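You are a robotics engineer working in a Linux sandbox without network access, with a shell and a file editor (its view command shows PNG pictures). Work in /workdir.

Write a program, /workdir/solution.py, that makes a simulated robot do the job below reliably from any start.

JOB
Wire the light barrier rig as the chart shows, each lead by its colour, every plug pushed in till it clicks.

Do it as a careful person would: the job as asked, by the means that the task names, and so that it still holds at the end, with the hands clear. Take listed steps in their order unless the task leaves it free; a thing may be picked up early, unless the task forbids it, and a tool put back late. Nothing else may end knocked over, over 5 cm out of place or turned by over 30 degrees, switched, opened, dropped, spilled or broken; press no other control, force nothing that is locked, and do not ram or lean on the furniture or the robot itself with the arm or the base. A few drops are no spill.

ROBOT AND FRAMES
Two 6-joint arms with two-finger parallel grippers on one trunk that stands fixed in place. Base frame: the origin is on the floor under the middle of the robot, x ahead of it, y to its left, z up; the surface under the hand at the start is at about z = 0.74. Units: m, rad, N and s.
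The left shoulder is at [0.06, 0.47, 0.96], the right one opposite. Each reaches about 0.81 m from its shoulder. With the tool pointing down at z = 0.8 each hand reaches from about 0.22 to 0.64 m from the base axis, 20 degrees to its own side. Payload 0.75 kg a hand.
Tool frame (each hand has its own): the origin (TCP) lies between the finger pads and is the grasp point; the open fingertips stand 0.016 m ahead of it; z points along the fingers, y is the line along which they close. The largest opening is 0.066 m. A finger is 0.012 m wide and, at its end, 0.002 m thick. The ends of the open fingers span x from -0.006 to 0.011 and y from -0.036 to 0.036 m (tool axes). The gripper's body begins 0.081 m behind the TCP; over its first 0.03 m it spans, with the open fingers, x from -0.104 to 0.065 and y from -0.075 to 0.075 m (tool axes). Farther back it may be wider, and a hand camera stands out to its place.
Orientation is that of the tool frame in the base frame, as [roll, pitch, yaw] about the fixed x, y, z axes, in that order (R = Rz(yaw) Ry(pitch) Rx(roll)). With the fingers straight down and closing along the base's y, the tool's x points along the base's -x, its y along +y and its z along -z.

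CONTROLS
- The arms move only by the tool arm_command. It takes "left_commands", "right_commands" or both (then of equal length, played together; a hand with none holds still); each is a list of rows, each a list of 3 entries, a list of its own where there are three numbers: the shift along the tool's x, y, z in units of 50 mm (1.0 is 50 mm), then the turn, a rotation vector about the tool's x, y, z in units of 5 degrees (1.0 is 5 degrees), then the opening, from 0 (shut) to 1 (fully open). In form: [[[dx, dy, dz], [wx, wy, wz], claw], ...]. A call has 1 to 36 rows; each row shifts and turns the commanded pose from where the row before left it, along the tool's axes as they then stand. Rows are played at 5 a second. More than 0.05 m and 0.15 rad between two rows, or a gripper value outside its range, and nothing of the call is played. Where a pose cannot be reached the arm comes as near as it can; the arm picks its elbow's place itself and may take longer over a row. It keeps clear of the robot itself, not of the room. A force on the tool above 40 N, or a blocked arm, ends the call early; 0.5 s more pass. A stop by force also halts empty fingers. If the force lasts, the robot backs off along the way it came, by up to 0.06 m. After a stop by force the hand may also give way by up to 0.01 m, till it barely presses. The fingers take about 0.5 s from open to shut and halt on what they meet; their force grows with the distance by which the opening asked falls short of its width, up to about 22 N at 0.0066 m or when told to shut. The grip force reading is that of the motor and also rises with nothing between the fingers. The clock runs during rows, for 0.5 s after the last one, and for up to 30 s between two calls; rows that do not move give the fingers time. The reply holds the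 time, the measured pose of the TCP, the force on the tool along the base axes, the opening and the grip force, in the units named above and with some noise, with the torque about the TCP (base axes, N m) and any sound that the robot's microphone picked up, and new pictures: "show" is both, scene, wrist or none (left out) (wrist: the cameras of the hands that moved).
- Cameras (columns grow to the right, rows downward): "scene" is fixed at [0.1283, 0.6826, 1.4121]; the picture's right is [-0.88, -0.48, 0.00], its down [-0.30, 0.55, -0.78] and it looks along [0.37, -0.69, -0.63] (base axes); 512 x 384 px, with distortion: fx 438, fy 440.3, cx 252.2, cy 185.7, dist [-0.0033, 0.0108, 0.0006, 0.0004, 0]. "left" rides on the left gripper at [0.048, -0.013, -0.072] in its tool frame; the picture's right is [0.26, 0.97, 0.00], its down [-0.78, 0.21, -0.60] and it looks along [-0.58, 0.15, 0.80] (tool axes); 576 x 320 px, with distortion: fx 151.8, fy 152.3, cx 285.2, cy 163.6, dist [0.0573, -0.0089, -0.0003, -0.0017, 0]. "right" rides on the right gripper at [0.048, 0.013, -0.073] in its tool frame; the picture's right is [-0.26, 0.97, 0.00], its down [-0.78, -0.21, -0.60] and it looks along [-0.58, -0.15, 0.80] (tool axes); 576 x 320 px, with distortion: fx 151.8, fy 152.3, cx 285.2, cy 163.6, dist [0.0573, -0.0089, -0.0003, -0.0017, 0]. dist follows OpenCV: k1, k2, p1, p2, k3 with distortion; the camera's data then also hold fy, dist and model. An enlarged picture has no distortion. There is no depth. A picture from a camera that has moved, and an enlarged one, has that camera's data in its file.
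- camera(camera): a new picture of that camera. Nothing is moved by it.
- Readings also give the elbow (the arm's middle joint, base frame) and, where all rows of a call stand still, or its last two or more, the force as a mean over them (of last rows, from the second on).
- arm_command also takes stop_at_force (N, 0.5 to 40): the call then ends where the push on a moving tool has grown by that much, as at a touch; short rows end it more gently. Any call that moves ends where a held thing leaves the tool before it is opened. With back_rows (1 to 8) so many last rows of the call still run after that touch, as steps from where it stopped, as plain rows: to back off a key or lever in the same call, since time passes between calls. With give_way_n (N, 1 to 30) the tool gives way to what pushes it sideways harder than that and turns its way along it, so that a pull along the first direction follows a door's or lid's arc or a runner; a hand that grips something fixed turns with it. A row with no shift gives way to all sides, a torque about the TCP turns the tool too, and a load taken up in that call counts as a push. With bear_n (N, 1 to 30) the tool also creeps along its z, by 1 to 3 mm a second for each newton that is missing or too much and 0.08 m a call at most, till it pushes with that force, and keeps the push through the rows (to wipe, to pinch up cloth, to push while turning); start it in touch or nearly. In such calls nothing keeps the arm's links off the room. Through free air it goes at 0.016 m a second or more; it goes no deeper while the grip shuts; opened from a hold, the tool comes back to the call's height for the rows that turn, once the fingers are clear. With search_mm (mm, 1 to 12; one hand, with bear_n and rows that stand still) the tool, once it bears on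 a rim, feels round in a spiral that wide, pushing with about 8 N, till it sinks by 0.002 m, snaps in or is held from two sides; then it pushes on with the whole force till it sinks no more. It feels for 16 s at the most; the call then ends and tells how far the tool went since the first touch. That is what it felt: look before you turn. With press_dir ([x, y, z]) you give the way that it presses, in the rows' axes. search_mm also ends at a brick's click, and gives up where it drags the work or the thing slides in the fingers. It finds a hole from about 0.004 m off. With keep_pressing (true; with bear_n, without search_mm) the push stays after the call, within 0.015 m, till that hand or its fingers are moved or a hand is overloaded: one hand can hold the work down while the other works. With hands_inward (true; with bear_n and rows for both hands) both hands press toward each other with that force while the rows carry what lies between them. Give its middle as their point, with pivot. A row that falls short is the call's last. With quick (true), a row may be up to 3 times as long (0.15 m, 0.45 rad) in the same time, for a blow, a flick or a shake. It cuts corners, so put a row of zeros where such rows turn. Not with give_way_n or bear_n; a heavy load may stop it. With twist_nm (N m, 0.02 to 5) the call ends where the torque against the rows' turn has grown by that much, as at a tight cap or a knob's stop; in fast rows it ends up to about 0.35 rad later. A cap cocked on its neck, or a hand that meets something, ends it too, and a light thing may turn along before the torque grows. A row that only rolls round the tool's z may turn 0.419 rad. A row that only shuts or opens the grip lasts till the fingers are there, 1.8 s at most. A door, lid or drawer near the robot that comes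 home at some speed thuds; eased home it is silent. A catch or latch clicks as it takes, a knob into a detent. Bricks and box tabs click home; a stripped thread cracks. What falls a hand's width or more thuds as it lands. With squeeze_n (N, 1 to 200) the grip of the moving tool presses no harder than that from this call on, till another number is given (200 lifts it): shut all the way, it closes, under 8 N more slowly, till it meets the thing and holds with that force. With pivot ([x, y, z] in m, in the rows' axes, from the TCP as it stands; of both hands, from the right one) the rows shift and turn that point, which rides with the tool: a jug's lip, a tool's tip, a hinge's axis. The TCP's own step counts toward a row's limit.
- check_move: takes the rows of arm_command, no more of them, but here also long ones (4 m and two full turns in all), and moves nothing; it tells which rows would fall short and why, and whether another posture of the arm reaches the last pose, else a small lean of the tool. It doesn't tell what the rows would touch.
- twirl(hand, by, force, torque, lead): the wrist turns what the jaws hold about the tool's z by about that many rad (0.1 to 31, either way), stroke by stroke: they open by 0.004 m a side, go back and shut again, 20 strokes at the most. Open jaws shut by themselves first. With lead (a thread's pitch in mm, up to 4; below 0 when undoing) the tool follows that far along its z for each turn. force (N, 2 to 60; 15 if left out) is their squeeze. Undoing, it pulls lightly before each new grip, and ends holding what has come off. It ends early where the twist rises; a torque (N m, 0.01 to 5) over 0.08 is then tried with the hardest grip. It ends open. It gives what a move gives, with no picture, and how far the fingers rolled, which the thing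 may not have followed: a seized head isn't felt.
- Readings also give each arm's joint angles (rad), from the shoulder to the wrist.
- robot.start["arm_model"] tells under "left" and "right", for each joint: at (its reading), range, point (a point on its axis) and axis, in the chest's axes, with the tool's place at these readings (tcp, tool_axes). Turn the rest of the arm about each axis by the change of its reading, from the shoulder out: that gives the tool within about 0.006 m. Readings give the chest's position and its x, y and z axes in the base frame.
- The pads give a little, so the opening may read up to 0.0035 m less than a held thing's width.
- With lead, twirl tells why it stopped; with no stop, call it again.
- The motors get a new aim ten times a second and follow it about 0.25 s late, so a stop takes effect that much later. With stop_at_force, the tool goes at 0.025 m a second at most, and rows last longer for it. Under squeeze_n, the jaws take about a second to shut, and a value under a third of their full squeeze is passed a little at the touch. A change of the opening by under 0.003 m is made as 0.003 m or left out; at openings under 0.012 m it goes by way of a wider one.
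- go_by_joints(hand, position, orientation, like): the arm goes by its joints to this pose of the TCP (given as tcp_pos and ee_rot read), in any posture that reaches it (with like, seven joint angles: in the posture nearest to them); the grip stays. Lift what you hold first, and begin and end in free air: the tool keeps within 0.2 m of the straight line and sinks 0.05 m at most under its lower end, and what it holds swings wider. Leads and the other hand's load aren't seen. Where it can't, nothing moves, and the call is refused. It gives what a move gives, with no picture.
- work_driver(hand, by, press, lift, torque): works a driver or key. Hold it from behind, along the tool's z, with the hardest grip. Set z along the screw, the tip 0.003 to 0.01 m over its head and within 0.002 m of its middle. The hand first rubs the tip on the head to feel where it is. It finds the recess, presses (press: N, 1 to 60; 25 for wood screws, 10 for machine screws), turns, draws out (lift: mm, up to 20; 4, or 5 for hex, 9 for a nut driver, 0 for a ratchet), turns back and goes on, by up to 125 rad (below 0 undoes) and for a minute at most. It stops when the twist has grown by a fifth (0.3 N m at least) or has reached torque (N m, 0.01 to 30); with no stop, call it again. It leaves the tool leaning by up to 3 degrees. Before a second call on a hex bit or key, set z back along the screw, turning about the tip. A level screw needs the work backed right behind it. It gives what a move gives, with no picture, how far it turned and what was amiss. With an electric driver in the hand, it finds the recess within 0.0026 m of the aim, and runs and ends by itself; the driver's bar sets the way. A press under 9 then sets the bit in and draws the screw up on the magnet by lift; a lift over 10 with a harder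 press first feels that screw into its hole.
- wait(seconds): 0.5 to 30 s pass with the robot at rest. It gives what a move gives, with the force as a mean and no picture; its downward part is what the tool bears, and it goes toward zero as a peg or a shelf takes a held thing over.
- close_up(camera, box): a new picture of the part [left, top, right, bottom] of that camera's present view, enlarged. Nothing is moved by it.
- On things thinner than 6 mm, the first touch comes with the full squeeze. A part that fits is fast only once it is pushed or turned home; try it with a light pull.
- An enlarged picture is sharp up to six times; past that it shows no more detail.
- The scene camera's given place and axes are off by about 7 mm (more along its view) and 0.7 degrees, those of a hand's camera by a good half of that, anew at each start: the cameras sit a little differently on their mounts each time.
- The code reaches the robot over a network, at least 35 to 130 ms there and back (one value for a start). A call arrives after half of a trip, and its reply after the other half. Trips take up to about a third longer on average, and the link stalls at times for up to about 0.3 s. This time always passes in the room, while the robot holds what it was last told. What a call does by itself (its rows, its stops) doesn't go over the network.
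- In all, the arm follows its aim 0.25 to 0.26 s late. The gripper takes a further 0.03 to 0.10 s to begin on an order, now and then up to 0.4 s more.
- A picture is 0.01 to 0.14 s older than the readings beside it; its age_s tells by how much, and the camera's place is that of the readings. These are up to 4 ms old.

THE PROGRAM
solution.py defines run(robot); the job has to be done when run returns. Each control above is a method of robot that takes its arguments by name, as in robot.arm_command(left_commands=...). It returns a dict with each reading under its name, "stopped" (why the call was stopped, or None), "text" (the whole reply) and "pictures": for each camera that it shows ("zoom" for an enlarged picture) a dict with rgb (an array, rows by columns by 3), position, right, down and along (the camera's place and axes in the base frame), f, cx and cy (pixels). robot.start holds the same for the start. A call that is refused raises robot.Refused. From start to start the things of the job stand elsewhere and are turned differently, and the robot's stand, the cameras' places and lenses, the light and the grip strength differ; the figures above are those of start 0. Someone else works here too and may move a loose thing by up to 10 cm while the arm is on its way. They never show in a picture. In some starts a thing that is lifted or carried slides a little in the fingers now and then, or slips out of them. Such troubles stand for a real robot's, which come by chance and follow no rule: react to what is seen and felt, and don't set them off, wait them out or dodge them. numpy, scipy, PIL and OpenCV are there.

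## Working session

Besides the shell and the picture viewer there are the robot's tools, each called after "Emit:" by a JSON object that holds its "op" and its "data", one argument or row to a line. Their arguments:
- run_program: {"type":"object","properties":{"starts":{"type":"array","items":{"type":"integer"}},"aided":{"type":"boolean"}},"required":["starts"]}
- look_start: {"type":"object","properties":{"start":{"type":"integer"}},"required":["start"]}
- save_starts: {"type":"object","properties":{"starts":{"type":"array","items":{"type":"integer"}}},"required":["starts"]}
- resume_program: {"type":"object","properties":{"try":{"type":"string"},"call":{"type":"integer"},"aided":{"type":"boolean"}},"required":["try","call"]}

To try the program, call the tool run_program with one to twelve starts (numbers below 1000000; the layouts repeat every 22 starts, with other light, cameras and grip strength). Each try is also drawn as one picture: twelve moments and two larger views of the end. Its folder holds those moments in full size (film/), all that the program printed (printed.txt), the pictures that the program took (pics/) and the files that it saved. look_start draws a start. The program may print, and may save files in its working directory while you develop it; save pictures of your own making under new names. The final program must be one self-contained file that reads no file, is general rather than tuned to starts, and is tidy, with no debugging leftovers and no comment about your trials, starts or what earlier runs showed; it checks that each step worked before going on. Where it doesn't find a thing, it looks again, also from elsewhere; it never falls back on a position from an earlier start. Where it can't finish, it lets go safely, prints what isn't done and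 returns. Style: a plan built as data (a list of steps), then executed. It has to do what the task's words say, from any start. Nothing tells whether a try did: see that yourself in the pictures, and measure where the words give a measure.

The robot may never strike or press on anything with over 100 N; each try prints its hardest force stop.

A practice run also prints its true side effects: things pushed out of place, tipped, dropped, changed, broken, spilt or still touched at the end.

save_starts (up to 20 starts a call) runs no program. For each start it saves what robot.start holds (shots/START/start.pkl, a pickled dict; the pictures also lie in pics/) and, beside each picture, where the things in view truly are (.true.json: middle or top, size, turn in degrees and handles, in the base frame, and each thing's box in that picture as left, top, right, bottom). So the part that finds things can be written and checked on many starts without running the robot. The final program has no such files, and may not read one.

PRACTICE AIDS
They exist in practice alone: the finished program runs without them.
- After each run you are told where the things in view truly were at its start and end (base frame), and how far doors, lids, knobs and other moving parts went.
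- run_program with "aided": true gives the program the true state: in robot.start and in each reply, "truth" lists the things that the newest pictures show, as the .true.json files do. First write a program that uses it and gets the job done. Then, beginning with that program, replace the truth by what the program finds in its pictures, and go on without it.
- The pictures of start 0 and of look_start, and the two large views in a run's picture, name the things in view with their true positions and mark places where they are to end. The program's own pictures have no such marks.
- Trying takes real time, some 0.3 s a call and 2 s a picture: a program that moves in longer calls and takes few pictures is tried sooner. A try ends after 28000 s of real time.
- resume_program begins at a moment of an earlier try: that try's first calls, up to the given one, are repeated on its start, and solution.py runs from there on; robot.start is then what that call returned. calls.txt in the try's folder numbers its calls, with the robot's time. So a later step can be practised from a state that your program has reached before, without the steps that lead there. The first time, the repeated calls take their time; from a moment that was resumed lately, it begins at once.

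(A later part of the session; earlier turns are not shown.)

```bash
cd /workdir && cat src/i_job.py src/j_plan.py
```

```text
# ----------------------------------------------------------------------------------- the job

class Job(LeadHandling):
    """The actions of which the plan is made."""

    def __init__(self, robot):
        super().__init__(robot)
        self.home_depths = {}  # how deep each socket's plug sat after its click; infinite if it has not clicked
        self.sides = {}

    @property
    def open_sockets(self):
        return [socket for socket in range(len(SOCKET_NAMES)) if socket not in self.seated]

    def find_leads(self):
        """Note on which side of the rig's middle, 1 for left and -1 for right, each lead lies."""
        for colour in COLOURS:
            self.turn_to(colour)
            plugs = self.table and self.table.plugs(colour, self.free_floor(self.table)) or self.survey()
            course, _ = self.follow_lead(plugs[0] if plugs else None)
            self.sides[colour] = 1 if self.rig.local(np.mean(course, axis=0)[:3, 3])[1] > 0 else -1
        print('SIDES', list(self.sides.values()))  #dev

    def choose_approach(self, socket):
        """The arm, and the pitch and roll of its hand, that best push a plug into this socket."""
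        def merit(approach):
            held = Grip(USUAL_BACK, approach.pitch).held
            tool = pushing_pose(self.rig.sockets[socket] + HOME_DEPTH * self.rig.inward, self.rig.inward, approach.roll, held)
            return (min(approach.arm.chain.leeway(tool), 0.22) + 30 * min(headroom(tool, self.rig, self.seated), 5 * MM)
                    + approach.arm.sign * tool[1, 3] - 0.1 * abs(approach.roll) - 0.2 * approach.pitch)

        return max((Approach(arm, pitch * DEG, -arm.sign * roll * DEG)
                    for arm in self.arms for pitch in (20, 30) for roll in (0, 8, 16, 24, 32)), key=merit)

    def line_up(self, socket, approach, held):
        """Bring the plug before the socket and look at both: gives the socket's centre and the plug's pose in the hand."""
        arm, inward, hole = approach.arm, self.rig.inward, self.rig.sockets[socket]
        eye = placed(inv(arm.pose), arm.present_view().origin)[1]
        aside = np.sign(eye) * np.clip(1.5 * (abs(eye) - 11 * MM), 0, 14 * MM)

        def waiting(gap, up=2, shift=0):
            tip = hole + (up * UP - gap * inward) * MM
            return pushing_pose(tip, inward, approach.roll, held) @ frame([0, aside + shift * MM, 0])

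        self.travel(arm, waiting(50), waiting(38), waiting(30))
        view = arm.look_around(placed(arm.pose @ held, [-USUAL_BACK, 0, 0]), 30 * MM)
        plug = fit_plug(view, view.tool @ held, self.wiring[socket], (4, 0.7, 2, 5, 1.5))
        if (plug is None or (plug[:3, 3] - view.tool[:3, 3]) @ plug[:3, 0] < 19 * MM
                or abs(plug[2, 0] - (view.tool @ held)[2, 0]) > 14 * DEG):
            raise Setback("the plug does not sit right in the fingers")
        print('  held', DEBUG[-1][2] / [MM, MM, MM, DEG, DEG], 'sup %.2f like %.2f' % DEBUG[-1][3:], 'truth', truth_of(self.wiring[socket], plug), now())  #dev
        for elsewhere in (None, waiting(34, 0), waiting(34, -3, 4), waiting(34, -3, -4)):
            if elsewhere is not None:
                print('RELOOK')  #dev
                arm.edge_to(elsewhere, gain=1)
            ring = fit_ring(arm.look_around(hole, 14 * MM), hole, inward, 12 * MM, 12 * MM)
            if ring is not None and norm(ring - hole) < 10 * MM:
                print('  ring', (ring - hole) @ self.rig.pose[:3, :3] * 1e3, 'score %.2f unexpl %.2f blur %.1f' % DEBUG[-1])  #dev
                return ring, inv(view.tool) @ plug
        raise Setback("the socket does not show")

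    def enter(self, approach, ring, held):
        """Lead the pin to the socket's centre and push lightly; tells whether it went in, and not onto the rim."""
        arm, inward = approach.arm, self.rig.inward
        self.tell = lambda tag: print('    ', tag, *(twist_between(pushing_pose(ring, inward, approach.roll, held) @ held, arm.pose @ held).reshape(2, 3) @ self.rig.pose[:3, :3] * [[1e3], [1 / DEG]]), arm.reading('contact_force'))  #dev
        arm.edge_to(pushing_pose(ring - 22 * MM * inward, inward, approach.roll, held), gain=1)
        for reach in (-15, -9, -4, 1.5):
            arm.edge_to(pushing_pose(ring + reach * MM * inward, inward, approach.roll, held))
            self.tell('at %4.1f' % reach)  #dev
        for force in arm.press(inward, (2, 4, 6, 6), ALL_JOINTS):
            self.tell('F %2d' % force)  #dev
            if force == 6 and ((arm.pose @ held)[:3, 3] - ring) @ inward > 2 * MM:
                return True
        print('MISS')  #dev
        return False

    def push_home(self, arm, forces):
        """Push ever harder, up to the robot's own limit, and tell whether the plug clicked."""
        clicks = arm.sounds["snap"]
        with suppress(Setback):
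            for _ in arm.press(self.rig.inward, forces, STIFF_ELBOW):
                self.tell('F %2d' % (_ + 6))  #dev
                if arm.sounds["snap"] > clicks:
                    break
        if arm.sounds["snap"] == clicks: print('JAM')  #dev
        return arm.sounds["snap"] > clicks

    def connect(self, socket):
        """Get a plug of the socket's colour and push it in till it clicks."""
        if socket in self.home_depths:
            self.inspect(socket)
        if socket in self.seated:
            return
        self.turn_to(self.wiring[socket])
        approach = self.approach = self.choose_approach(socket)
        print('SOCKET', socket, self.wiring[socket], approach.arm.side, approach.pitch / DEG, approach.roll / DEG, now())  #dev
        self.fetch(socket)
        arm, held = approach.arm, self.grip.held
        for higher in (0, 0, -1, 1):
            ring, held = self.line_up(socket, approach, held)
            self.home_depths[socket] = np.inf
            if self.enter(approach, ring + higher * MM * UP, held) and self.push_home(arm, range(2, 22, 2)):
                self.letdowns, self.laid = [], []
                return self.note_seated(socket, approach)
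            self.draw_out(arm)
        raise Setback("the plug did not click")

    def draw_out(self, arm):
        arm.relax()
        arm.move(shifted(arm.pose, -30 * MM * self.rig.inward), stride=8 * MM)

    def plug_in(self, socket, approach):
        """Look at the socket from close by: the pose of the plug in it, or None if it is empty."""
        arm, hole, inward = approach.arm, self.rig.sockets[socket], self.rig.inward
        grasp = pushing_pose(hole, inward, approach.roll, Grip(USUAL_BACK, approach.pitch).held)
        self.use(arm)
        for offset in ([0, 0, -45], [10, 12, -60], [-8, -12, -60]):
            arm.claw = HOVER_OPENING / FULL_OPENING
            self.travel(arm, grasp @ frame(np.multiply(offset, MM)))
            view = arm.look_around(hole - 22 * MM * inward, 36 * MM)
            plug = fit_plug(view, pointing(hole + 8 * MM * inward, inward), self.wiring[socket], (3, 1.5, 1.5, 3, 2))
            print('  inspect', socket, None if plug is None else (plug[:3, 3] - hole) @ self.rig.pose[:3, :3] * 1e3, now())  #dev
            if plug is not None or fit_ring(view, hole, inward, 10 * MM, 10 * MM) is not None:
                return plug
        raise Setback("neither the socket nor a plug in it shows")

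    def note_seated(self, socket, approach):
        """Let go of the plug that has clicked, and note how deep it then sits."""
        self.seated.add(socket)
        self.home_depths[socket] = HOME_DEPTH
        self.let_go()
        if (plug := self.plug_in(socket, approach)) is None:
            raise Setback("the plug came out again")
        self.home_depths[socket] = self.rig.local(plug[:3, 3])[0]

    def inspect(self, socket, tolerance=1 * MM):
        """Look whether the socket's plug sits as deep as at its click, and push it home if it does not."""
        self.turn_to(self.wiring[socket])
        approach = self.approach = self.choose_approach(socket)
        if (plug := self.plug_in(socket, approach)) is None:
            print('EMPTY', socket)  #dev
            self.seated.discard(socket)
            self.home_depths.pop(socket, None)
        elif self.rig.local(plug[:3, 3])[0] < self.home_depths.setdefault(socket, np.inf) - tolerance:
            print('HANGS', socket)  #dev
            self.seated.discard(socket)
            self.push_again(socket, approach, plug)
        else:
            self.seated.add(socket)

    def push_again(self, socket, approach, plug):
        """Grip a plug that is in its socket and push it; if it does not click, it has to have been home already."""
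        arm, grip = approach.arm, Grip(USUAL_BACK + 3 * MM, approach.pitch)
        self.tell = lambda tag: print('    ', tag, self.rig.local((arm.pose @ grip.held)[:3, 3]) * 1e3, arm.reading('contact_force'))  #dev
        arm.claw = grip.opening / FULL_OPENING
        for gap in (22, 11, 4, 0):
            arm.edge_to(pushing_pose(plug[:3, 3], self.rig.inward, approach.roll, grip.held) @ frame([0, 0, -gap * MM]), 0.7)
        self.close_on(arm, grip)
        if self.push_home(arm, range(4, 21, 2)):
            return self.note_seated(socket, approach)
        if np.isinf(self.home_depths[socket]):
            raise Setback("the plug did not click")
        self.let_go()
        plug = self.plug_in(socket, approach)
        if plug is None or self.rig.local(plug[:3, 3])[0] < self.home_depths[socket] - 2.5 * MM:
            self.home_depths[socket] = np.inf
            raise Setback("the plug does not go home")
        self.seated.add(socket)

    def count_clicks(self):
        """Push the plugs again, one by one, while fewer have been heard to click and stay than seem to be home."""
        for socket in sorted(self.seated):
            if sum(arm.sounds["snap"] - arm.sounds["pop"] for arm in self.arms) < len(self.seated):
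                print('DOUBT', socket)  #dev
                self.inspect(socket, tolerance=-np.inf)

    def put_back(self, arm):
        """Bring the held plug down to the mat: to a good place if that can be, else where it is."""
        if self.rig.local(arm.pose[:3, 3])[0] > -50 * MM:
            self.draw_out(arm)
        try:
            self.lay_down()
        except Setback:
            arm.move(shifted(arm.pose, (LYING_HEIGHT + 15 * MM - arm.pose[2, 3]) * UP))

    def recover(self):
        """After a setback, empty the hand and lift it clear."""
        arm = self.active
        if self.grip and self.grip.back and self.grip.fits_opening(arm.reading("opening")):
            with suppress(Setback):
                self.put_back(arm)
        if arm.claw == 0:
            self.let_go()
        self.steady(arm)

# ---------------------------------------------------------------------------------- the plan

ROUNDS = 6


@dataclass(frozen=True)
class Step:
    """What is to be done, by which of the job's actions, and how often it may be tried."""
    purpose: str
    action: Callable
    arguments: tuple = ()
    tries: int = 4


def carry_out(job, step):
    """Try the step till it has worked, and tell whether it did. A fit with nothing to go by raises ValueError."""
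    for _ in range(step.tries):
        try:
            step.action(*step.arguments)
            return True
        except (Setback, ValueError) as setback:
            print('  SETBACK', setback, now())  #dev
            if isinstance(setback, ValueError): traceback.print_exc(file=sys.stdout)  #dev
            reason = setback
        for _ in range(3):
            with suppress(Setback):
                job.recover()
                break
    print(f"Could not {step.purpose}: {reason}")
    return False


def preparation_plan(job):
    return [Step("move the hands aside", job.stand_clear),
            *(Step(f"measure the rig with the {arm.side} hand", job.measure_rig, (arm,)) for arm in job.arms),
            Step("read the chart", job.read_wiring),
            Step("find the leads", job.find_leads)]


def wiring_plan(job):
    """Wire the open sockets, in such an order that few loose plugs get covered by finished leads, and check all.

    The right half of the rig comes first, and in each half the lead that already lies there. Such a
    lead begins at the block; one that is fetched from the other side begins at its device.
    """
    def turn(socket):
        colour = job.wiring[socket]
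        home = 1 if SOCKET_PLACES[[socket, job.other_end(socket)]].sum() > 0 else -1
        stray = home != job.sides[colour]
        return home, stray, colour, (socket in PORTS) == stray

    return [*(Step(f"plug the {job.wiring[socket]} lead into {SOCKET_NAMES[socket]}", job.connect, (socket,))
              for socket in sorted(job.open_sockets, key=turn)),
            *(Step(f"check {name}", job.inspect, (socket,)) for socket, name in enumerate(SOCKET_NAMES)),
            Step("account for every click", job.count_clicks)]


def closing_plan(job):
    return [Step("move the hands clear", job.stand_clear)]


def run(robot):
    job = Job(robot)
    if all(carry_out(job, step) for step in preparation_plan(job)):
        for _ in range(ROUNDS):
            for step in wiring_plan(job):
                carry_out(job, step)
            if not job.open_sockets:
                break
    for step in closing_plan(job):
        carry_out(job, step)
    if job.open_sockets:
        print("Not done: no plug is home in", ", ".join(SOCKET_NAMES[socket] for socket in job.open_sockets))
    print('SEATED', len(job.seated))  #dev
```

```bash
cd /workdir && cat src/a_geom.py src/b_arm.py
```

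```text
"""Wire the light barrier rig as its chart shows.

The hands first measure the sockets, which also calibrates their joints and cameras, and read the
chart. From that a plan is built as a list of steps, and each step is carried out and checked.
"""
import copy
import itertools
import re
from collections import Counter
from contextlib import suppress
from dataclasses import astuple, dataclass
from typing import Callable

import cv2
import numpy as np
from numpy.linalg import inv, norm
from scipy.optimize import least_squares
from scipy.spatial.transform import Rotation
from scipy.special import ndtr

MM = 0.001
DEG = np.pi / 180
UP = np.array([0.0, 0.0, 1.0])
TABLE = 0.74
MAT_COLOUR = np.array([106.0, 140.0, 122.0])

# The rig: a row of level sockets, each marked by a thin bright ring.
SOCKET_HEIGHT = TABLE + 36 * MM
RING_RADIUS = 5.61 * MM
RING_WIDTH = 0.65 * MM
PORT_PITCH = 48 * MM
SOCKET_NAMES = ("SENDER", "RECEIVER", "port 1", "port 2", "port 3", "port 4", "VALVE", "LAMP")
SOCKET_PLACES = np.array([315, 195, 72, 24, -24, -72, -195, -315]) * MM
DEVICE_HEIGHTS = np.array([64, 64, 64, 64, 64, 64, 88, 104]) * MM
PORTS = (2, 3, 4, 5)

# A plug, measured back from its tip: pin, metal nut, coloured body, boot.
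PLUG_RADIUS = 7.5 * MM
NUT_FRONT, BODY_FRONT, BODY_BACK, PLUG_LENGTH = 10.75 * MM, 22 * MM, 53.4 * MM, 65 * MM
HOME_DEPTH = 10.5 * MM
CABLE_LENGTH = 0.56
LYING_HEIGHT = TABLE + PLUG_RADIUS
COLOURS = ("yellow", "orange", "black", "purple")


class Setback(Exception):
    """An action did not have the effect that it should."""


# ---------------------------------------------------------------------------------- geometry

def unit(v):
    v = np.asarray(v, float)
    return v / norm(v, axis=-1, keepdims=True)


def rotation(vector):
    return Rotation.from_rotvec(vector).as_matrix()


def heading(yaw):
    return np.array([np.cos(yaw), np.sin(yaw), 0.0])


def yaw_of(v):
    return np.arctan2(v[1], v[0])


def wrapped(angle):
    return (angle + np.pi) % (2 * np.pi) - np.pi


def frame(origin, axes=np.eye(3)):
    pose = np.eye(4)
    pose[:3, :3], pose[:3, 3] = axes, origin
    return pose


def pointing(origin, direction):
    """The frame whose x is the given direction and whose y is level."""
    ahead, left = unit(direction), unit(np.cross(UP, direction))
    return frame(origin, np.column_stack([ahead, left, np.cross(ahead, left)]))


def attitude(yaw, pitch=0.0, roll=0.0):
    """Tool axes for fingers that point down, swung forward by pitch and to the left by roll."""
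    return Rotation.from_euler("ZXY", [yaw, roll, -pitch]).as_matrix() @ np.diag([-1.0, 1.0, -1.0])


def placed(pose, points):
    return np.asarray(points) @ pose[:3, :3].T + pose[:3, 3]


def shifted(pose, shift):
    return frame(pose[:3, 3] + shift, pose[:3, :3])


def nudged(pose, twist):
    """The pose shifted by twist[:3] and turned about its own origin by twist[3:]."""
    return frame(pose[:3, 3] + twist[:3], rotation(twist[3:]) @ pose[:3, :3])


def twist_between(start, end):
    return np.r_[end[:3, 3] - start[:3, 3], Rotation.from_matrix(end[:3, :3] @ start[:3, :3].T).as_rotvec()]


def plane_grid(centre, across, down, width, height, cell):
    """The points of a rectangle in space, laid out like the pixels of a picture."""
    u, v = (cell * (np.arange(n) - (n - 1) / 2) for n in (round(width / cell), round(height / cell)))
    return centre + u[None, :, None] * across + v[:, None, None] * down


def lattice(*axes):
    return np.stack(np.meshgrid(*axes, indexing="ij"), -1).reshape(-1, len(axes))


class View:
    """A hand camera's picture, with its lens and its pose."""

    def __init__(self, picture, arm):
        self.rgb = (picture["rgb"] * arm.colour_gain).astype(np.float32)
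        self.focal = np.array([picture["f"], picture.get("fy") or picture["f"]])
        self.centre = np.array([picture["cx"], picture["cy"]])
        self.radial = picture.get("dist", (0.0, 0.0))[:2]
        axes = Rotation.from_matrix(np.column_stack([picture[key] for key in ("right", "down", "along")]))
        self.read_pose = frame(picture["position"], axes.as_matrix())
        self.arm, self.joints, self.read_tool = arm, arm.joints, arm.read_pose
        self.opening = arm.reading("opening")
        self.locate()

    def locate(self):
        """Work out where the tool and the camera truly were, by the arm's present calibration."""
        self.tool = self.arm.corrected(self.read_tool, self.joints)
        self.pose = self.tool @ self.arm.mount_error() @ inv(self.read_tool) @ self.read_pose
        self.origin, self.axes = self.pose[:3, 3], self.pose[:3, :3]

    def project(self, points):
        local = (points - self.origin) @ self.axes
        flat = np.clip(local[..., :2] / np.maximum(local[..., 2:], 1e-4), -9, 9)
        r2 = np.minimum((flat * flat).sum(-1, keepdims=True), 5.0)
        return flat * (1 + r2 * (self.radial[0] + r2 * self.radial[1])) * self.focal + self.centre

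    def rays(self, pixels):
        flat = (np.asarray(pixels, float) - self.centre) / self.focal
        return unit(np.concatenate([flat, np.ones_like(flat[..., :1])], -1) @ self.axes.T)

    def on_plane(self, pixels, point, normal):
        rays = self.rays(pixels)
        return self.origin + rays * ((point - self.origin) @ normal / (rays @ normal))[..., None]

    def shows(self, points):
        pixels = self.project(points)
        return ((pixels >= 1) & (pixels <= np.array(self.rgb.shape[1::-1]) - 2)).all(-1)

    def shows_freely(self, points, margin=1.5 * MM):
        """Which points are in the picture and not behind one of the hand's own fingers."""
        eye = placed(inv(self.tool), self.origin) - FINGER_APEX
        rays, free = (points - self.origin) @ self.tool[:3, :3], self.shows(points)
        for back in np.arange(0, 61, 12) * MM:
            share = (-back - eye[2]) / np.maximum(rays[..., 2], 1e-6)
            x, y = eye[0] + share * rays[..., 0], eye[1] + share * rays[..., 1]
            free &= (share > 1) | (x > 0.3 * back + margin) | (abs(y) < self.opening / 2 + 0.1 * back - margin)
        return free

    def sample(self, pixels, image=None):
        return cv2.remap(self.rgb if image is None else image, pixels.astype(np.float32), None,
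                         cv2.INTER_LINEAR, borderMode=cv2.BORDER_REPLICATE)

    def pixel_size(self, point):
        return (point - self.origin) @ self.axes[:, 2] / self.focal[0]

    def flatten(self, grid):
        """The picture redrawn on a plane grid."""
        middle = grid[len(grid) // 2, grid.shape[1] // 2]
        blur = np.clip(0.5 * norm(grid[0, 1] - grid[0, 0]) / self.pixel_size(middle), 0.4, 3.0)
        return self.sample(self.project(grid), cv2.GaussianBlur(self.rgb, (0, 0), blur))


# -------------------------------------------------------------------------------------- arms

FULL_OPENING = 66 * MM
FINGER_APEX = np.array([8.7, 0.0, 16.0]) * MM
JOINT_STIFFNESS = np.array([70.0, 220.0, 300.0, 70.0, 135.0, 10.0])
JOINT_SAG = np.array([0.0, 40.0, 25.0, 50.0, 20.0, 0.0]) * 1e-3  # for each metre of the tool's lever
JOINT_FRICTION = np.array([2.0, 13.0, 7.5, 3.0, 4.0, 3.0]) * 1e-3
ALL_JOINTS, STIFF_ELBOW = [0, 1, 2, 3, 4, 5], [0, 1, 4]


class Chain:
    """The kinematics of one arm."""

    def __init__(self, start, side):
        model, chest = start["arm_model"][side], np.array(start["chest position"])
        self.used = [i for i, axis in enumerate(model["axis"]) if np.any(axis)]
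        self.axes = unit(np.array(model["axis"])[self.used])
        self.points = np.array(model["point"])[self.used] + chest
        self.rest = np.array(model["at"])[self.used]
        self.limits = np.array(model["range"])[self.used]
        self.tool = frame(model["tcp"] + chest, Rotation.from_matrix(np.transpose(model["tool_axes"])).as_matrix())

    def pose_and_jacobian(self, joints):
        axes, points, link = [], [], np.eye(4)
        for axis, point, turn in zip(self.axes, self.points, rotation(self.axes * (joints - self.rest)[:, None])):
            axes.append(link[:3, :3] @ axis)
            points.append(placed(link, point))
            link = link @ frame(point - turn @ point, turn)
        pose = link @ self.tool
        return pose, np.hstack([np.cross(axes, pose[:3, 3] - points), axes]).T

    def pose(self, joints):
        return self.pose_and_jacobian(joints)[0]

    def solve(self, goal, joints=None):
        """The joint angles, elbow up, that put the tool at the goal; None if there are none."""
        if joints is None:
            sense, bearing = self.axes[0, 2], yaw_of(goal[:3, 3] - self.points[0])
            swivel = wrapped(bearing - yaw_of(np.cross(goal[:3, 1], UP)))
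            joints = np.array([sense * bearing, 0.4, 1.7, 0.0, 1.0, sense * swivel])
        for _ in range(30):
            pose, jacobian = self.pose_and_jacobian(joints)
            miss = twist_between(pose, goal)
            if norm(miss) < 1e-5:
                return joints
            step = np.linalg.solve(jacobian.T @ jacobian + 1e-6 * np.eye(6), jacobian.T @ miss)
            joints = joints + step * min(1.0, 0.4 / norm(step))
        return None

    def leeway(self, goal):
        """How far (rad) the joints stay from their stops, a stretched elbow and a straight wrist."""
        joints = self.solve(goal)
        if joints is None:
            return -1.0
        return min((joints - self.limits[:, 0]).min(), (self.limits[:, 1] - joints).min(),
                   joints[2] - 0.5, joints[4] - 0.1)


class Arm:
    """One arm with its gripper and camera. Poses are true ones unless they are called read."""

    def __init__(self, robot, side):
        self.robot, self.side, self.reply = robot, side, robot.start
        self.sign = 1 if side == "left" else -1
        self.chain = Chain(robot.start, side)
        self.joint_errors, self.mount_twist = np.zeros(6), np.zeros(6)
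        self.aim, self.goal, self.claw, self.adrift = self.read_pose, self.pose, 1.0, True
        self.lean, self.sounds, self.colour_gain = np.zeros(6), Counter(), np.ones(3)
        self.lens = View(robot.start["pictures"][side], self)

    def call(self, control, **arguments):
        """Use one of the robot's controls, and note what its microphone heard meanwhile."""
        try:
            reply = getattr(self.robot, control)(**arguments)
        except self.robot.Refused as refusal:
            raise Setback(str(refusal)) from refusal
        self.sounds.update(re.findall(r"\w+", str(reply.get("heard", ""))))
        return reply

    def reading(self, name):
        return np.array(self.reply[f"{self.side}_{name}"])

    @property
    def joints(self):
        return self.reading("joint angles")[self.chain.used]

    @property
    def read_pose(self):
        return frame(self.reading("tcp_pos"), Rotation.from_euler("xyz", self.reading("ee_rot")).as_matrix())

    @property
    def pose(self):
        return self.corrected(self.read_pose, self.joints)

    @property
    def jacobian(self):
        return self.chain.pose_and_jacobian(self.joints + self.joint_errors)[1]

    def corrected(self, read_pose, joints):
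        return self.chain.pose(joints + self.joint_errors) @ inv(self.chain.pose(joints)) @ read_pose

    def mount_error(self):
        return nudged(frame(FINGER_APEX), self.mount_twist) @ frame(-FINGER_APEX)

    def station(self, x, y, z, yaw, pitch, roll=0):
        """A pose given in m and degrees for the left hand, mirrored for the right."""
        return frame([x, self.sign * y, z], attitude(self.sign * yaw * DEG, pitch * DEG, self.sign * roll * DEG))

    def rows(self, aims):
        """The command rows that lead the commanded pose through the aims."""
        rows = []
        for start, end in zip([self.aim] + aims, aims):
            twist = twist_between(np.eye(4), inv(start) @ end)
            count = int(max(norm(twist[:3]) / 0.045, norm(twist[3:]) / 0.145)) + 1
            shift, turn = twist[:3] / count, twist[3:] / count
            rows += [[(rotation(-i * turn) @ shift / 0.05).tolist(), (turn / (5 * DEG)).tolist(), float(self.claw)]
                     for i in range(count)]
        return rows

    def steer(self, aims):
        rows = self.rows(aims)
        for first in range(0, len(rows), 36):
            self.reply = self.call("arm_command", show="none", **{f"{self.side}_commands": rows[first:first + 36]})
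            if self.reply["stopped"] or "out of reach" in self.reply["text"]:
                self.aim, self.goal, self.adrift = self.read_pose, self.pose, True
                raise Setback(self.reply["stopped"] or f"the {self.side} hand fell short")
        self.aim = aims[-1]

    def aim_for(self, joints):
        """The commanded pose under which the joints, sagging and held back by friction, come to these angles."""
        levers = self.chain.pose_and_jacobian(joints)[1][2]
        return self.chain.pose(joints + JOINT_SAG * levers + JOINT_FRICTION * self.lean)

    def anchor(self):
        """Command the present pose outright: rows are relative, and at the start or after a stop the aim is not known."""
        self.lean = np.zeros(6)
        self.aim = self.aim_for(self.joints)
        self.reply = self.call(
            "go_by_joints", hand=self.side, position=self.aim[:3, 3].tolist(), like=self.reading("joint angles").tolist(),
            orientation=Rotation.from_matrix(self.aim[:3, :3]).as_euler("xyz").tolist())
        self.goal, self.adrift = self.pose, bool(self.reply["stopped"])

    def route(self, goals, stride):
        """Aims that lead the tool on straight lines through the goals."""
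        joints, aims = self.joints, []
        for goal in goals:
            first, last = joints, self.chain.solve(goal)
            if last is None:
                raise Setback(f"the {self.side} hand cannot reach that far")
            last = last - self.joint_errors
            start, end = self.chain.pose(first)[:3, 3], self.chain.pose(last)[:3, 3]
            count = int(max(norm(end - start) / stride, abs(last - first).max() / 0.12)) + 1
            for share in np.arange(1, count + 1) / count:
                between = first + share * (last - first)
                on_line = frame(start + share * (end - start), self.chain.pose(between)[:3, :3])
                solved = self.chain.solve(on_line, between)
                before, joints = joints, between if solved is None else solved
                self.lean_toward(joints - before)
                aims.append(self.aim_for(joints))
        return aims

    def lean_toward(self, turns):
        """Note which way (-1 to 1) each joint is driven against its friction, and give the change."""
        before, self.lean = self.lean, np.clip(self.lean + turns / 0.002, -1, 1)
        return self.lean - before

    def move(self, *goals, stride=35 * MM):
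        self.steer(self.route(goals, stride))
        self.goal = goals[-1]

    def edge_to(self, goal, gain=0.5):
        """A short move that also makes up for a share of what the last one missed."""
        miss = twist_between(self.pose, self.goal)
        step = twist_between(self.goal, goal) + miss * min(gain, 10 * MM / max(norm(miss[:3]), MM))
        reversal = 0.8 * JOINT_FRICTION * self.lean_toward(np.linalg.solve(self.jacobian, step))
        self.steer([nudged(self.aim, step + self.jacobian @ reversal)])
        self.goal = goal

    def press(self, direction, forces, moving):
        """Add each of the forces in turn to the present push, following what gives way with the moving joints.

        The other joints only bear their load, so their friction stays out of the force reading.
        """
        aim, start, joints, jacobian = self.aim, self.pose[:3, 3], self.joints, self.jacobian
        turns = np.zeros(6)
        turns[moving] = np.linalg.solve(jacobian[:len(moving), moving], np.r_[direction, 0, 0, 0][:len(moving)])
        if norm(jacobian[3:] @ turns) > 0.4 * DEG / MM:
            print('WRIST', norm(jacobian[3:] @ turns))  #dev
            turns = np.linalg.solve(jacobian, np.r_[direction, 0, 0, 0])
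        reversal, self.lean = JOINT_FRICTION * (np.sign(turns) - self.lean), np.sign(turns)
        for force in forces:
            advance = (self.pose[:3, 3] - start) @ direction
            lead = reversal + advance * turns + force * direction @ jacobian[:3] / JOINT_STIFFNESS
            self.steer([nudged(aim, twist_between(self.chain.pose(joints), self.chain.pose(joints + lead)))])
            yield force

    def relax(self):
        """Stay in place and stop pushing."""
        self.lean = np.zeros(6)
        self.steer([self.aim_for(self.joints)])
        self.goal = self.pose

    def set_opening(self, width):
        self.claw = width / FULL_OPENING
        self.steer([self.aim] * 2)

    def zoom(self, box):
        reply = self.call("close_up", camera=self.side, box=[float(edge) for edge in box])
        return View(reply["pictures"]["zoom"], self)

    def present_view(self):
        """The camera's whole field as it stands now, without a new picture."""
        view = copy.copy(self.lens)
        view.read_pose = self.read_pose @ inv(view.read_tool) @ view.read_pose
        view.joints, view.read_tool, view.opening = self.joints, self.read_pose, self.reading("opening")
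        view.locate()
        return view

    def look_at(self, points):
        """An enlarged picture that takes in all the points."""
        pixels = self.present_view().project(np.asarray(points))
        size = np.array(self.lens.rgb.shape[1::-1])
        half = size * np.clip((np.ptp(pixels, axis=0) / size).max(), 1 / 6, 0.9) / 2
        middle = np.clip((pixels.min(0) + pixels.max(0)) / 2, half, size - half)
        return self.zoom(np.r_[middle - half, middle + half])

    def look_around(self, point, radius):
        return self.look_at(point + radius * np.vstack([np.eye(3), -np.eye(3)]))

    def look_wide(self):
        """The two enlarged halves of the strip that the fingers leave free."""
        height, width = self.lens.rgb.shape[:2]
        return [self.zoom([left, 0, left + width / 2, height / 2]) for left in (0, width / 2)]
```

```bash
cd /workdir && cat src/c_see.py src/e_plugs.py src/f_grips.py
```

```text
# ------------------------------------------------------------------------- colours and edges

def ramp(value, none, full):
    return np.clip((value - none) / (full - none), 0, 1).astype(np.float32)


def classify(rgb, ground):
    """For each pixel, from 0 to 1, how much it looks like each material; ground is the backdrop's brightness."""
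    logs = np.log(rgb + 8)
    red, blue, light = logs[..., 0] - logs[..., 1], logs[..., 2] - logs[..., 1], rgb.max(-1) / ground
    grey = ramp(abs(red), 0.2, 0.1) * ramp(abs(blue), 0.35, 0.2)
    black = ramp(light, 0.75, 0.55) * ramp(abs(red), 0.22, 0.12) * ramp(abs(blue), 0.4, 0.25)
    return {"yellow": ramp(blue, -0.3, -0.6) * ramp(red, -0.15, 0.0) * ramp(red, 0.42, 0.3),
            "orange": ramp(red, 0.3, 0.42) * ramp(blue, -0.1, -0.3),
            "purple": ramp(blue, 0.15, 0.4) * ramp(red, 0.02, 0.2),
            "black": black,
            "bright": grey * ramp(light, 0.6, 0.85),
            "mat": ramp(red, -0.1, -0.17) * ramp(abs(blue + 0.12), 0.3, 0.2) * ramp(rgb[..., 1], 40, 55) * (1 - black)}


def mosaic(views, grid):
    """The views joined on a plane grid, which cells they show, and from where each cell was seen."""
    image, eyes = np.zeros((2, *grid.shape), np.float32)
    nearest = np.full(grid.shape[:2], np.inf)
    for view in views:
        distance = np.where(view.shows_freely(grid), norm(grid - view.origin, axis=-1), np.inf)
        better = distance < nearest
        image[better], eyes[better], nearest[better] = view.flatten(grid)[better], view.origin, distance[better]
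    return image, np.isfinite(nearest), eyes


def balance_colours(arm):
    """Set the camera's gains so that the mat, which fills most of its view, has its proper colour."""
    pixels = np.vstack([view.rgb[::4, ::4].reshape(-1, 3) for view in arm.look_wide()])
    hues = np.diff(np.log(pixels + 8), axis=1)
    mat = pixels[norm(hues - np.median(hues, axis=0), axis=1) < 0.1]
    if len(mat) < 0.3 * len(pixels):
        raise Setback(f"the {arm.side} camera does not show the mat")
    arm.colour_gain = arm.colour_gain * MAT_COLOUR / np.median(mat, axis=0)


def edge_normals(view, points, tangents):
    pixels = view.project(points)
    along = unit(view.project(points + 0.1 * MM * tangents) - pixels)
    return pixels, along, along[:, ::-1] * [-1, 1]


def snap_outline(view, image, outline, state, spread, reaches):
    """Adjust the state till outline(state), points with their tangents, lies on the image's edges.

    spread is how far the state is expected to be from zero, and reaches are the distances over
    which edges are sought, round by round. Also gives the share of points that found their edge.
    """
    image = cv2.GaussianBlur(image, (0, 0), 0.9)
    for reach in reaches:
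        points, tangents = outline(state)
        pixels, along, normals = edge_normals(view, points, tangents)
        span = max(2.5, reach / view.pixel_size(points.mean(0)))
        offsets = np.arange(-span - 1, span + 1.01, 0.25)
        across = pixels[:, None] + offsets[:, None] * normals[:, None]
        profiles = np.mean([view.sample(across + slide * along[:, None], image) for slide in (-2, 0, 2)], axis=0)
        slopes = norm(np.atleast_3d(profiles[:, 8:] - profiles[:, :-8]), axis=2)
        offsets = offsets[4:-4]
        peaks = (slopes * np.exp(-(offsets / span) ** 2)).argmax(1)
        strength = slopes[np.arange(len(peaks)), peaks]
        crest = np.maximum(slopes - 0.7 * strength[:, None], 1e-6) * (abs(offsets - offsets[peaks, None]) < 3)
        edges = pixels + np.average(np.broadcast_to(offsets, crest.shape), 1, crest)[:, None] * normals
        weights = ramp(strength, 3, 15) * view.shows(points)

        def misses(trial):
            return ((view.project(outline(trial)[0]) - edges) * normals).sum(1)

        state = least_squares(lambda trial: np.r_[np.arcsinh(misses(trial) / (0.1 * span)) * weights, trial / spread],
                              state, x_scale=spread, max_nfev=15).x
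    return state, np.mean((abs(misses(state)) < 1.5) & (weights > 0.3))


def finger_outline(opening):
    """Points and tangents, in the tool frame, on the fingertips' edges as the camera sees them."""
    corners = np.array([[14.7, 15.8, -15], [8.7, 1.6, 16], [8.7, 0, 16], [-1.2, 0, 16], [-12.6, 3.2, -15]]) * MM
    points, tangents = [], []
    for side, (first, last) in itertools.product((1, -1), ((0, 1), (2, 3), (3, 4))):
        start, end = (corners[[first, last]] + [0, opening / 2, 0]) * [1, side, 1]
        points += list(np.linspace(start, end, 12)[1:-1])
        tangents += [side * unit(end - start)] * 10
    return np.array(points), np.array(tangents)


def camera_shift(views):
    """How far the camera sits from its given place, from pictures of the open fingers before changing backdrops."""
    view = views[0]
    backdrop = np.max([cv2.GaussianBlur(each.rgb.max(-1), (0, 0), 0.7) for each in views], axis=0)
    backdrop = np.clip(backdrop, 40, 150)
    points, tangents = finger_outline(FULL_OPENING)

    def outline(shift):
        return placed(view.tool, points + view.arm.mount_twist[:3] - shift), tangents @ view.tool[:3, :3].T

    trials = lattice(*[np.arange(-16, 16.1, 1.25) * MM] * 3)
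    pixels, normals = view.project(outline(trials[:, None])[0]), edge_normals(view, *outline(0))[2]
    contrast = view.sample(pixels + 3 * normals, backdrop) - view.sample(pixels - 3 * normals, backdrop)
    shift, support = snap_outline(view, backdrop, outline, trials[contrast.sum(1).argmax()],
                                  np.full(3, 10 * MM), (1.5 * MM, 0.7 * MM))
    DEBUG.append(support)  #dev
    return shift if support > 0.5 else None


# --------------------------------------------------------------------------------- the plugs
# A plug's pose has its origin at the tip and its x along the way that the plug points.

TRACE_STEP = 8 * MM
ABOUT_TURN = frame(np.zeros(3), rotation(np.pi * UP))


def tail_of(plug):
    """The pose at which the cable leaves the plug, pointing along the cable."""
    return plug @ frame([-PLUG_LENGTH, 0, 0]) @ ABOUT_TURN


class Map:
    """A patch of the table seen from above, with what each spot of it looks like."""

    def __init__(self, views, pose, length, width, cell):
        self.pose, self.cell = pose, cell
        self.grid = plane_grid(pose[:3, 3], pose[:3, 0], pose[:3, 1], length, width, cell)
        image, self.seen, self.eyes = mosaic(views, self.grid)
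        self.image = image  #dev
        mat = classify(image, 255)["mat"] * self.seen
        window = (int(0.08 / cell),) * 2
        ground = (cv2.blur(image[..., 1] * mat, window) + 0.01 * MAT_COLOUR[1]) / (cv2.blur(mat, window) + 0.01)
        self.kinds = {name: likeness * self.seen for name, likeness in classify(image, ground).items()}
        # From afar the black cable takes on the mat's hue, and shows only as a thin dark line.
        light = image.max(-1)
        around = np.minimum(cv2.morphologyEx(light, cv2.MORPH_CLOSE, np.ones((7, 7))), ground) + 1
        line = ramp(light / around, 0.7, 0.55) * self.seen * (sum(self.kinds[c] for c in COLOURS if c != "black") < 0.1)
        self.kinds.update(black=np.maximum(self.kinds["black"], line), mat=self.kinds["mat"] * (1 - line))

    def share(self, kinds, points):
        """How much of the table at these points, or at each row of them, looks like one of the kinds."""
        cells = placed(inv(self.pose), points)[..., :2] / self.cell + (np.array(self.seen.shape[::-1]) - 1) / 2
        rows = cells.reshape(-1, *cells.shape[-2:]).astype(np.float32)
        return sum(cv2.remap(self.kinds[kind], rows, None, cv2.INTER_LINEAR).mean(1).reshape(cells.shape[:-2])
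                   for kind in kinds)

    def shown_at(self, point):
        """Where on the map a point above the table shows."""
        sights = unit(self.grid - self.eyes)
        misses = np.where(self.seen, norm(np.cross(point - self.eyes, sights), axis=-1), np.inf)
        return self.grid[np.unravel_index(misses.argmin(), misses.shape)]

    def flanks(self, kinds, plug, lengthwise, sideways):
        """The kinds' shares in two strips, given in mm, to the left and right of a plug."""
        strip = lattice(np.arange(*lengthwise), np.arange(*sideways), [0]) * MM
        return self.share(kinds, placed(plug, [strip, strip * [1, -1, 1]]))

    def crossings(self, colour, plug):
        """The places, measured back from its tip, at which another lead lies on top of the plug."""
        backs = np.arange(-6, 70)
        rows = placed(plug, lattice(-backs, [-2, 0, 2], [0]).reshape(-1, 3, 3) * MM)
        nearby = [other for other in COLOURS
                  if other != colour and self.flanks([other], plug, (-90, 20), (9, 17)).max() > 0.025]
        return backs[self.share(nearby, rows) > 0.5] * MM if nearby else np.empty(0)

    def cable_near(self, colour, guess, shifts, turns, stretch):
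        """The best match for a stretch (mm) of cable along the guess, shifted aside and turned, and its share."""
        poses = [guess @ frame([0, shift * MM, 0], rotation(turn * DEG * UP)) for shift, turn in lattice(shifts, turns)]
        line, beside = (lattice(np.arange(*stretch), sides, [0]) * MM for sides in ([-1, 1], [-7, 7]))
        shares = (self.share([colour], np.array([placed(pose, line) for pose in poses]))
                  - 0.7 * self.share([colour], np.array([placed(pose, beside) for pose in poses])))
        best = (shares - abs(lattice(shifts, turns)) @ [0.01, 0.003]).argmax()
        return poses[best], shares[best]

    def trace(self, colour, start):
        """Poses along the cable that runs on from the start, as far as it shows."""
        course, hidden = [start], 0
        while hidden < 7 and len(course) < CABLE_LENGTH / TRACE_STEP:
            pose, share = self.cable_near(colour, course[-1] @ frame([TRACE_STEP, 0, 0]),
                                          np.arange(-1 - 2 * hidden, 2 + 2 * hidden), np.arange(-40, 41, 5), (0, 18))
            hidden = 0 if share > 0.25 else hidden + 1
            course.append(course[-1] @ frame([TRACE_STEP, 0, 0]) if hidden else pose)
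        return course[:len(course) - hidden]

    def hangs_over(self, colour, where):
        """Whether the cable runs from each of that lead's plugs over the mat's near edge, with little left on the mat."""
        edge = self.grid[0, np.argmax(self.kinds["mat"].sum(0) > 0.4 * self.seen.sum(0)), 0]
        lengths = [next((step * TRACE_STEP for step, pose in enumerate(self.trace(colour, tail_of(plug)))
                         if pose[0, 3] < edge + TRACE_STEP and pose[0, 0] < -0.5), np.inf)
                   for plug in self.plugs(colour, where)[:2]]
        DEBUG.append((edge, lengths))  #dev
        return bool(lengths) and sum(lengths) < CABLE_LENGTH / 2

    def longest_stretch(self, colour, where):
        """Poses along the longest stretch of that cable that shows in the cells given."""
        amid_mat = cv2.morphologyEx(self.kinds["mat"], cv2.MORPH_CLOSE, np.ones((5, 5)))
        score, courses = cv2.blur(self.kinds[colour] * amid_mat, (5, 5)) * self.kinds[colour] * where, []
        for _ in range(3):
            spot = self.grid[np.unravel_index(score.argmax(), score.shape)]
            seed = self.cable_near(colour, frame(spot), [0], np.arange(-90, 90, 5), (-12, 13))[0]
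            courses.append(self.trace(colour, self.trace(colour, seed)[-1] @ ABOUT_TURN))
            score[norm(self.grid - spot, axis=-1) < 0.08] = 0
        return max(courses, key=len)

    def plugs(self, colour, where):
        """The poses of what looks like a plug of that colour in the cells given, the likeliest first."""
        span = np.arange(-int(30 * MM / self.cell), int(30 * MM / self.cell) + 1) * self.cell
        x, y = np.meshgrid(span, span)
        middle, turns, scores = (BODY_FRONT + BODY_BACK) / 2, np.arange(0, 360, 7.5) * DEG, []
        for turn in turns:
            back, aside = middle - x * np.cos(turn) - y * np.sin(turn), y * np.cos(turn) - x * np.sin(turn)

            def cover(kind, first, last, offset, half_width):
                inside = np.minimum.reduce([back - first, last - back, half_width - abs(aside - offset)])
                weights = ramp(inside, -self.cell / 2, self.cell / 2)
                return cv2.filter2D(self.kinds[kind], -1, weights / weights.sum())

            nut = NUT_FRONT, BODY_FRONT - MM, 0, PLUG_RADIUS - 2 * MM
            body = cover(colour, BODY_FRONT, BODY_BACK, 0, PLUG_RADIUS - MM)
            flanks = [cover(colour, BODY_FRONT, BODY_BACK, side * (PLUG_RADIUS + 3 * MM), 2 * MM) for side in (1, -1)]
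            scores.append(body * (1 + 0.5 * cover("bright", *nut)) - 0.3 * cover(colour, *nut)
                          - 0.6 * np.minimum(*flanks) - 0.15 * np.maximum(*flanks))
        best, score, found = np.argmax(scores, axis=0), np.max(scores, axis=0) * where, []
        while score.max() > 0.75 and len(found) < 4:
            cell = np.unravel_index(score.argmax(), score.shape)
            direction = self.pose[:3, :3] @ heading(turns[best[cell]])
            plug = pointing(self.grid[cell] + middle * direction, direction)
            if self.flanks(["mat"], plug, (-70, -10), (9, 35)).min() > 0.1:
                found.append(plug)
                DEBUG.append(score.max())  #dev
            local = placed(inv(plug), self.grid)
            score[(abs(local[..., 0] + middle) < 30 * MM) & (abs(local[..., 1]) < 11 * MM)] = 0
        DEBUG.append(-score.max())  #dev
        return found


def on_plug(pose, eye, back, share, radius=PLUG_RADIUS):
    """Points on the plug's mantle, so far back from the tip and so far round toward the contour seen from eye."""
    local = placed(inv(pose), eye)
    angle = np.arctan2(local[2], local[1]) + share * np.arccos(PLUG_RADIUS / norm(local[1:]))
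    return placed(pose, np.column_stack([-back, radius * np.cos(angle), radius * np.sin(angle)]))


def fit_plug(view, guess, colour, spread):
    """The pose of the plug near the guess, or None if there is none.

    spread is how far it may be off: along, aside and up (mm), in pitch and in yaw (degrees).
    """
    spread = np.multiply(spread, [MM, MM, MM, DEG, DEG])
    pivot = frame([-(BODY_FRONT + BODY_BACK) / 2, 0, 0])
    mat = classify(view.rgb, 255)["mat"] > 0.5
    kinds = classify(cv2.GaussianBlur(view.rgb, (0, 0), 2), np.median(np.r_[view.rgb[mat, 1], MAT_COLOUR[1]]))

    def posed(state):
        return guess @ nudged(pivot, np.insert(state, 3, 0)) @ inv(pivot)

    def look(kind, states, backs, shares, radius=PLUG_RADIUS):
        back, share = lattice(np.multiply(backs, MM), shares).T

        def spots(state):
            return on_plug(posed(state), view.origin, back, share, radius)

        motions = np.array([spots(step) - spots(-step) for step in np.diag(spread)]) / 2
        pixels = view.project(spots(0 * spread) + np.tensordot(states / spread, motions, 1))
        return view.sample(pixels, kinds[kind]).mean(1)

    def likeness(states):
        body = look(colour, states, (23.5, 26, 32, 40, 46, 50), (-0.6, -0.3, 0, 0.3, 0.6))
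        nut = [(12.5, 15, 18, 20.5), (-0.4, -0.2, 0, 0.2, 0.4)]
        flanks = look(colour, states, (26, 34, 42, 46, 50), (-1, 1), PLUG_RADIUS + 2 * MM)
        return body - 0.5 * flanks + 0.5 * (look("bright", states, *nut) - look(colour, states, *nut))

    steps = [np.arange(-int(2.5 * size / step), int(2.5 * size / step) + 1) * step
             for size, step in zip(spread, [1.5 * MM, 1.5 * MM, 3 * MM, 8 * DEG, 5 * DEG])]
    trials = lattice(*steps)
    state = trials[(likeness(trials) - 0.02 * ((trials / spread) ** 2).sum(1)).argmax()]

    sides = lattice(np.linspace(NUT_FRONT + 1.5 * MM, BODY_BACK - 3 * MM, 22), [-1, 1])
    back, share = np.vstack([sides, lattice([NUT_FRONT, BODY_FRONT], np.linspace(-0.75, 0.75, 11))]).T
    free = view.shows_freely(on_plug(posed(state), view.origin, back, share), margin=0)
    back, share = back[free], share[free]
    if len(back) < 20:
        return None

    def outline(trial):
        points, lengthwise = on_plug(posed(trial), view.origin, back, share), abs(share) == 1
        further = on_plug(posed(trial), view.origin, back + MM * lengthwise, share + 0.01 * ~lengthwise)
        return points, unit(further - points)

    state, support = snap_outline(view, view.rgb, outline, state, spread, np.array([2, 1.2, 0.6, 0.4]) * MM)
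    DEBUG.append((view, outline(state)[0], state, support, likeness(state[None])[0]))  #dev
    return posed(state) if support > 0.45 and likeness(state[None])[0] > 0.5 else None


# ------------------------------------------------------------------------------------- grips

HOVER_OPENING = 38 * MM
USUAL_BACK = 31 * MM
GRIP_PLACES = np.r_[16:47:3, 72, 78, 84] * MM
GRIP_ATTITUDES = lattice((20, 30, 42, 0, -15), (0, 8, -8, 17, -17, 26, -26, 35, -35), (0, 180)) * DEG
PAD_MIDDLE = 3 * MM
FINGERTIPS = lattice([-1.2, 8.7], [-10.5, 10.5], [16]) * MM
HAND_HULL = MM * np.vstack(
    [lattice(np.linspace(-104, 65, 12), np.linspace(-75, 75, 11), [-81, -130]),
     lattice([30, 56], [-38, 0, 38], [-62])]
    + [lattice([-1.2 - 0.37 * up, 8.7 + 0.19 * up], np.array([-1, 1]) * (13.6 + 0.44 * up), [16 - up])
       for up in range(0, 97, 8)])
PLUG_ROOM = lattice(np.arange(-75, 11, 3), np.arange(-27, 28, 3), [0]) * MM
STAND_FRONT, STAND_TOP = 0.176, 0.86


@dataclass(frozen=True)
class Grip:
    """How a hand takes a plug: how far back from its tip, at what pitch and roll, and turned how far from its line.

    With back at zero, it takes a spot of bare cable instead.
    """
    back: float
    pitch: float
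    roll: float = 0.0
    turn: float = 0.0

    @property
    def on_cable(self):
        return not 0 < self.back < PLUG_LENGTH

    def tool(self, plug, gap=0.0):
        """The tool's pose, gap mm short of where its fingertips reach about as low as a level plug's underside."""
        axes = attitude(yaw_of(plug[:3, 0]) + self.turn, self.pitch, self.roll)
        lowest = ((FINGERTIPS - [PAD_MIDDLE, 0, 0]) @ axes[2]).min()
        depth = (lowest + PLUG_RADIUS + (0.5 if self.on_cable else -1) * MM) / axes[2, 2]
        return frame(placed(plug, [-self.back, 0, 0]) - axes @ [PAD_MIDDLE, 0, depth + gap * MM], axes)

    @property
    def held(self):
        """The plug's pose in the tool's frame, for a grip along its line."""
        return inv(Grip(self.back, self.pitch).tool(np.eye(4)))

    @property
    def opening(self):
        """How wide the fingers stand as they come down."""
        return 17 * MM if self.on_cable else 24 * MM

    def fits_opening(self, opening):
        """Whether the fingers have closed as far as they should; their tips may meet under a cable that arches up."""
        if self.on_cable:
            return opening < 7 * MM and (opening > 0.5 * MM or not self.back)
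        return 12 * MM < opening < 15.5 * MM

    def footprint(self, plug):
        """The spots of the table that the fingertips come down on and sweep over."""
        sides = self.opening / 2 / MM + np.array([-2.5, -1, 1, 3])
        spots = lattice(np.linspace(-8, 8, 9), np.r_[-sides, sides], [0]) * MM
        return placed(plug @ frame([-self.back, 0, 0]), spots)


@dataclass(frozen=True)
class Approach:
    """The arm that pushes a plug in, and the pitch and roll of its hand."""
    arm: Arm
    pitch: float
    roll: float

    def takes(self, arm, grip):
        """Whether a plug in this grip can be pushed in without being laid down first."""
        return (arm is self.arm and grip.turn == 0 and np.isclose(grip.pitch, self.pitch)
                and abs(grip.roll) < 10 * DEG and 24 * MM < grip.back < 42 * MM)


def pushing_pose(tip, inward, roll, held):
    """The tool's pose that puts a plug, given in the tool's frame, at the tip's place, pointing inward."""
    return pointing(tip, inward) @ frame(np.zeros(3), rotation([roll, 0, 0])) @ inv(held)


def stand_clearance(tool):
    points = placed(tool, HAND_HULL)
    return np.maximum(points[:, 0] - STAND_FRONT, points[:, 2] - STAND_TOP).min()


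def headroom(tool, rig, seated):
    """How far the hand at this pose stays from the rig, the chart and the seated plugs."""
    points = placed(tool, HAND_HULL)
    x, y, z = rig.local(points).T[..., None]
    aside = abs(y - SOCKET_PLACES)
    devices = np.maximum(np.maximum(-x, aside - 32 * MM), points[:, 2:] - TABLE - DEVICE_HEIGHTS)
    plugs = np.maximum(-x - PLUG_LENGTH, np.maximum(aside, z) - PLUG_RADIUS)[:, sorted(seated)]
    return min(devices.min(), plugs.min(initial=1.0), 70 * MM - x.max())
```

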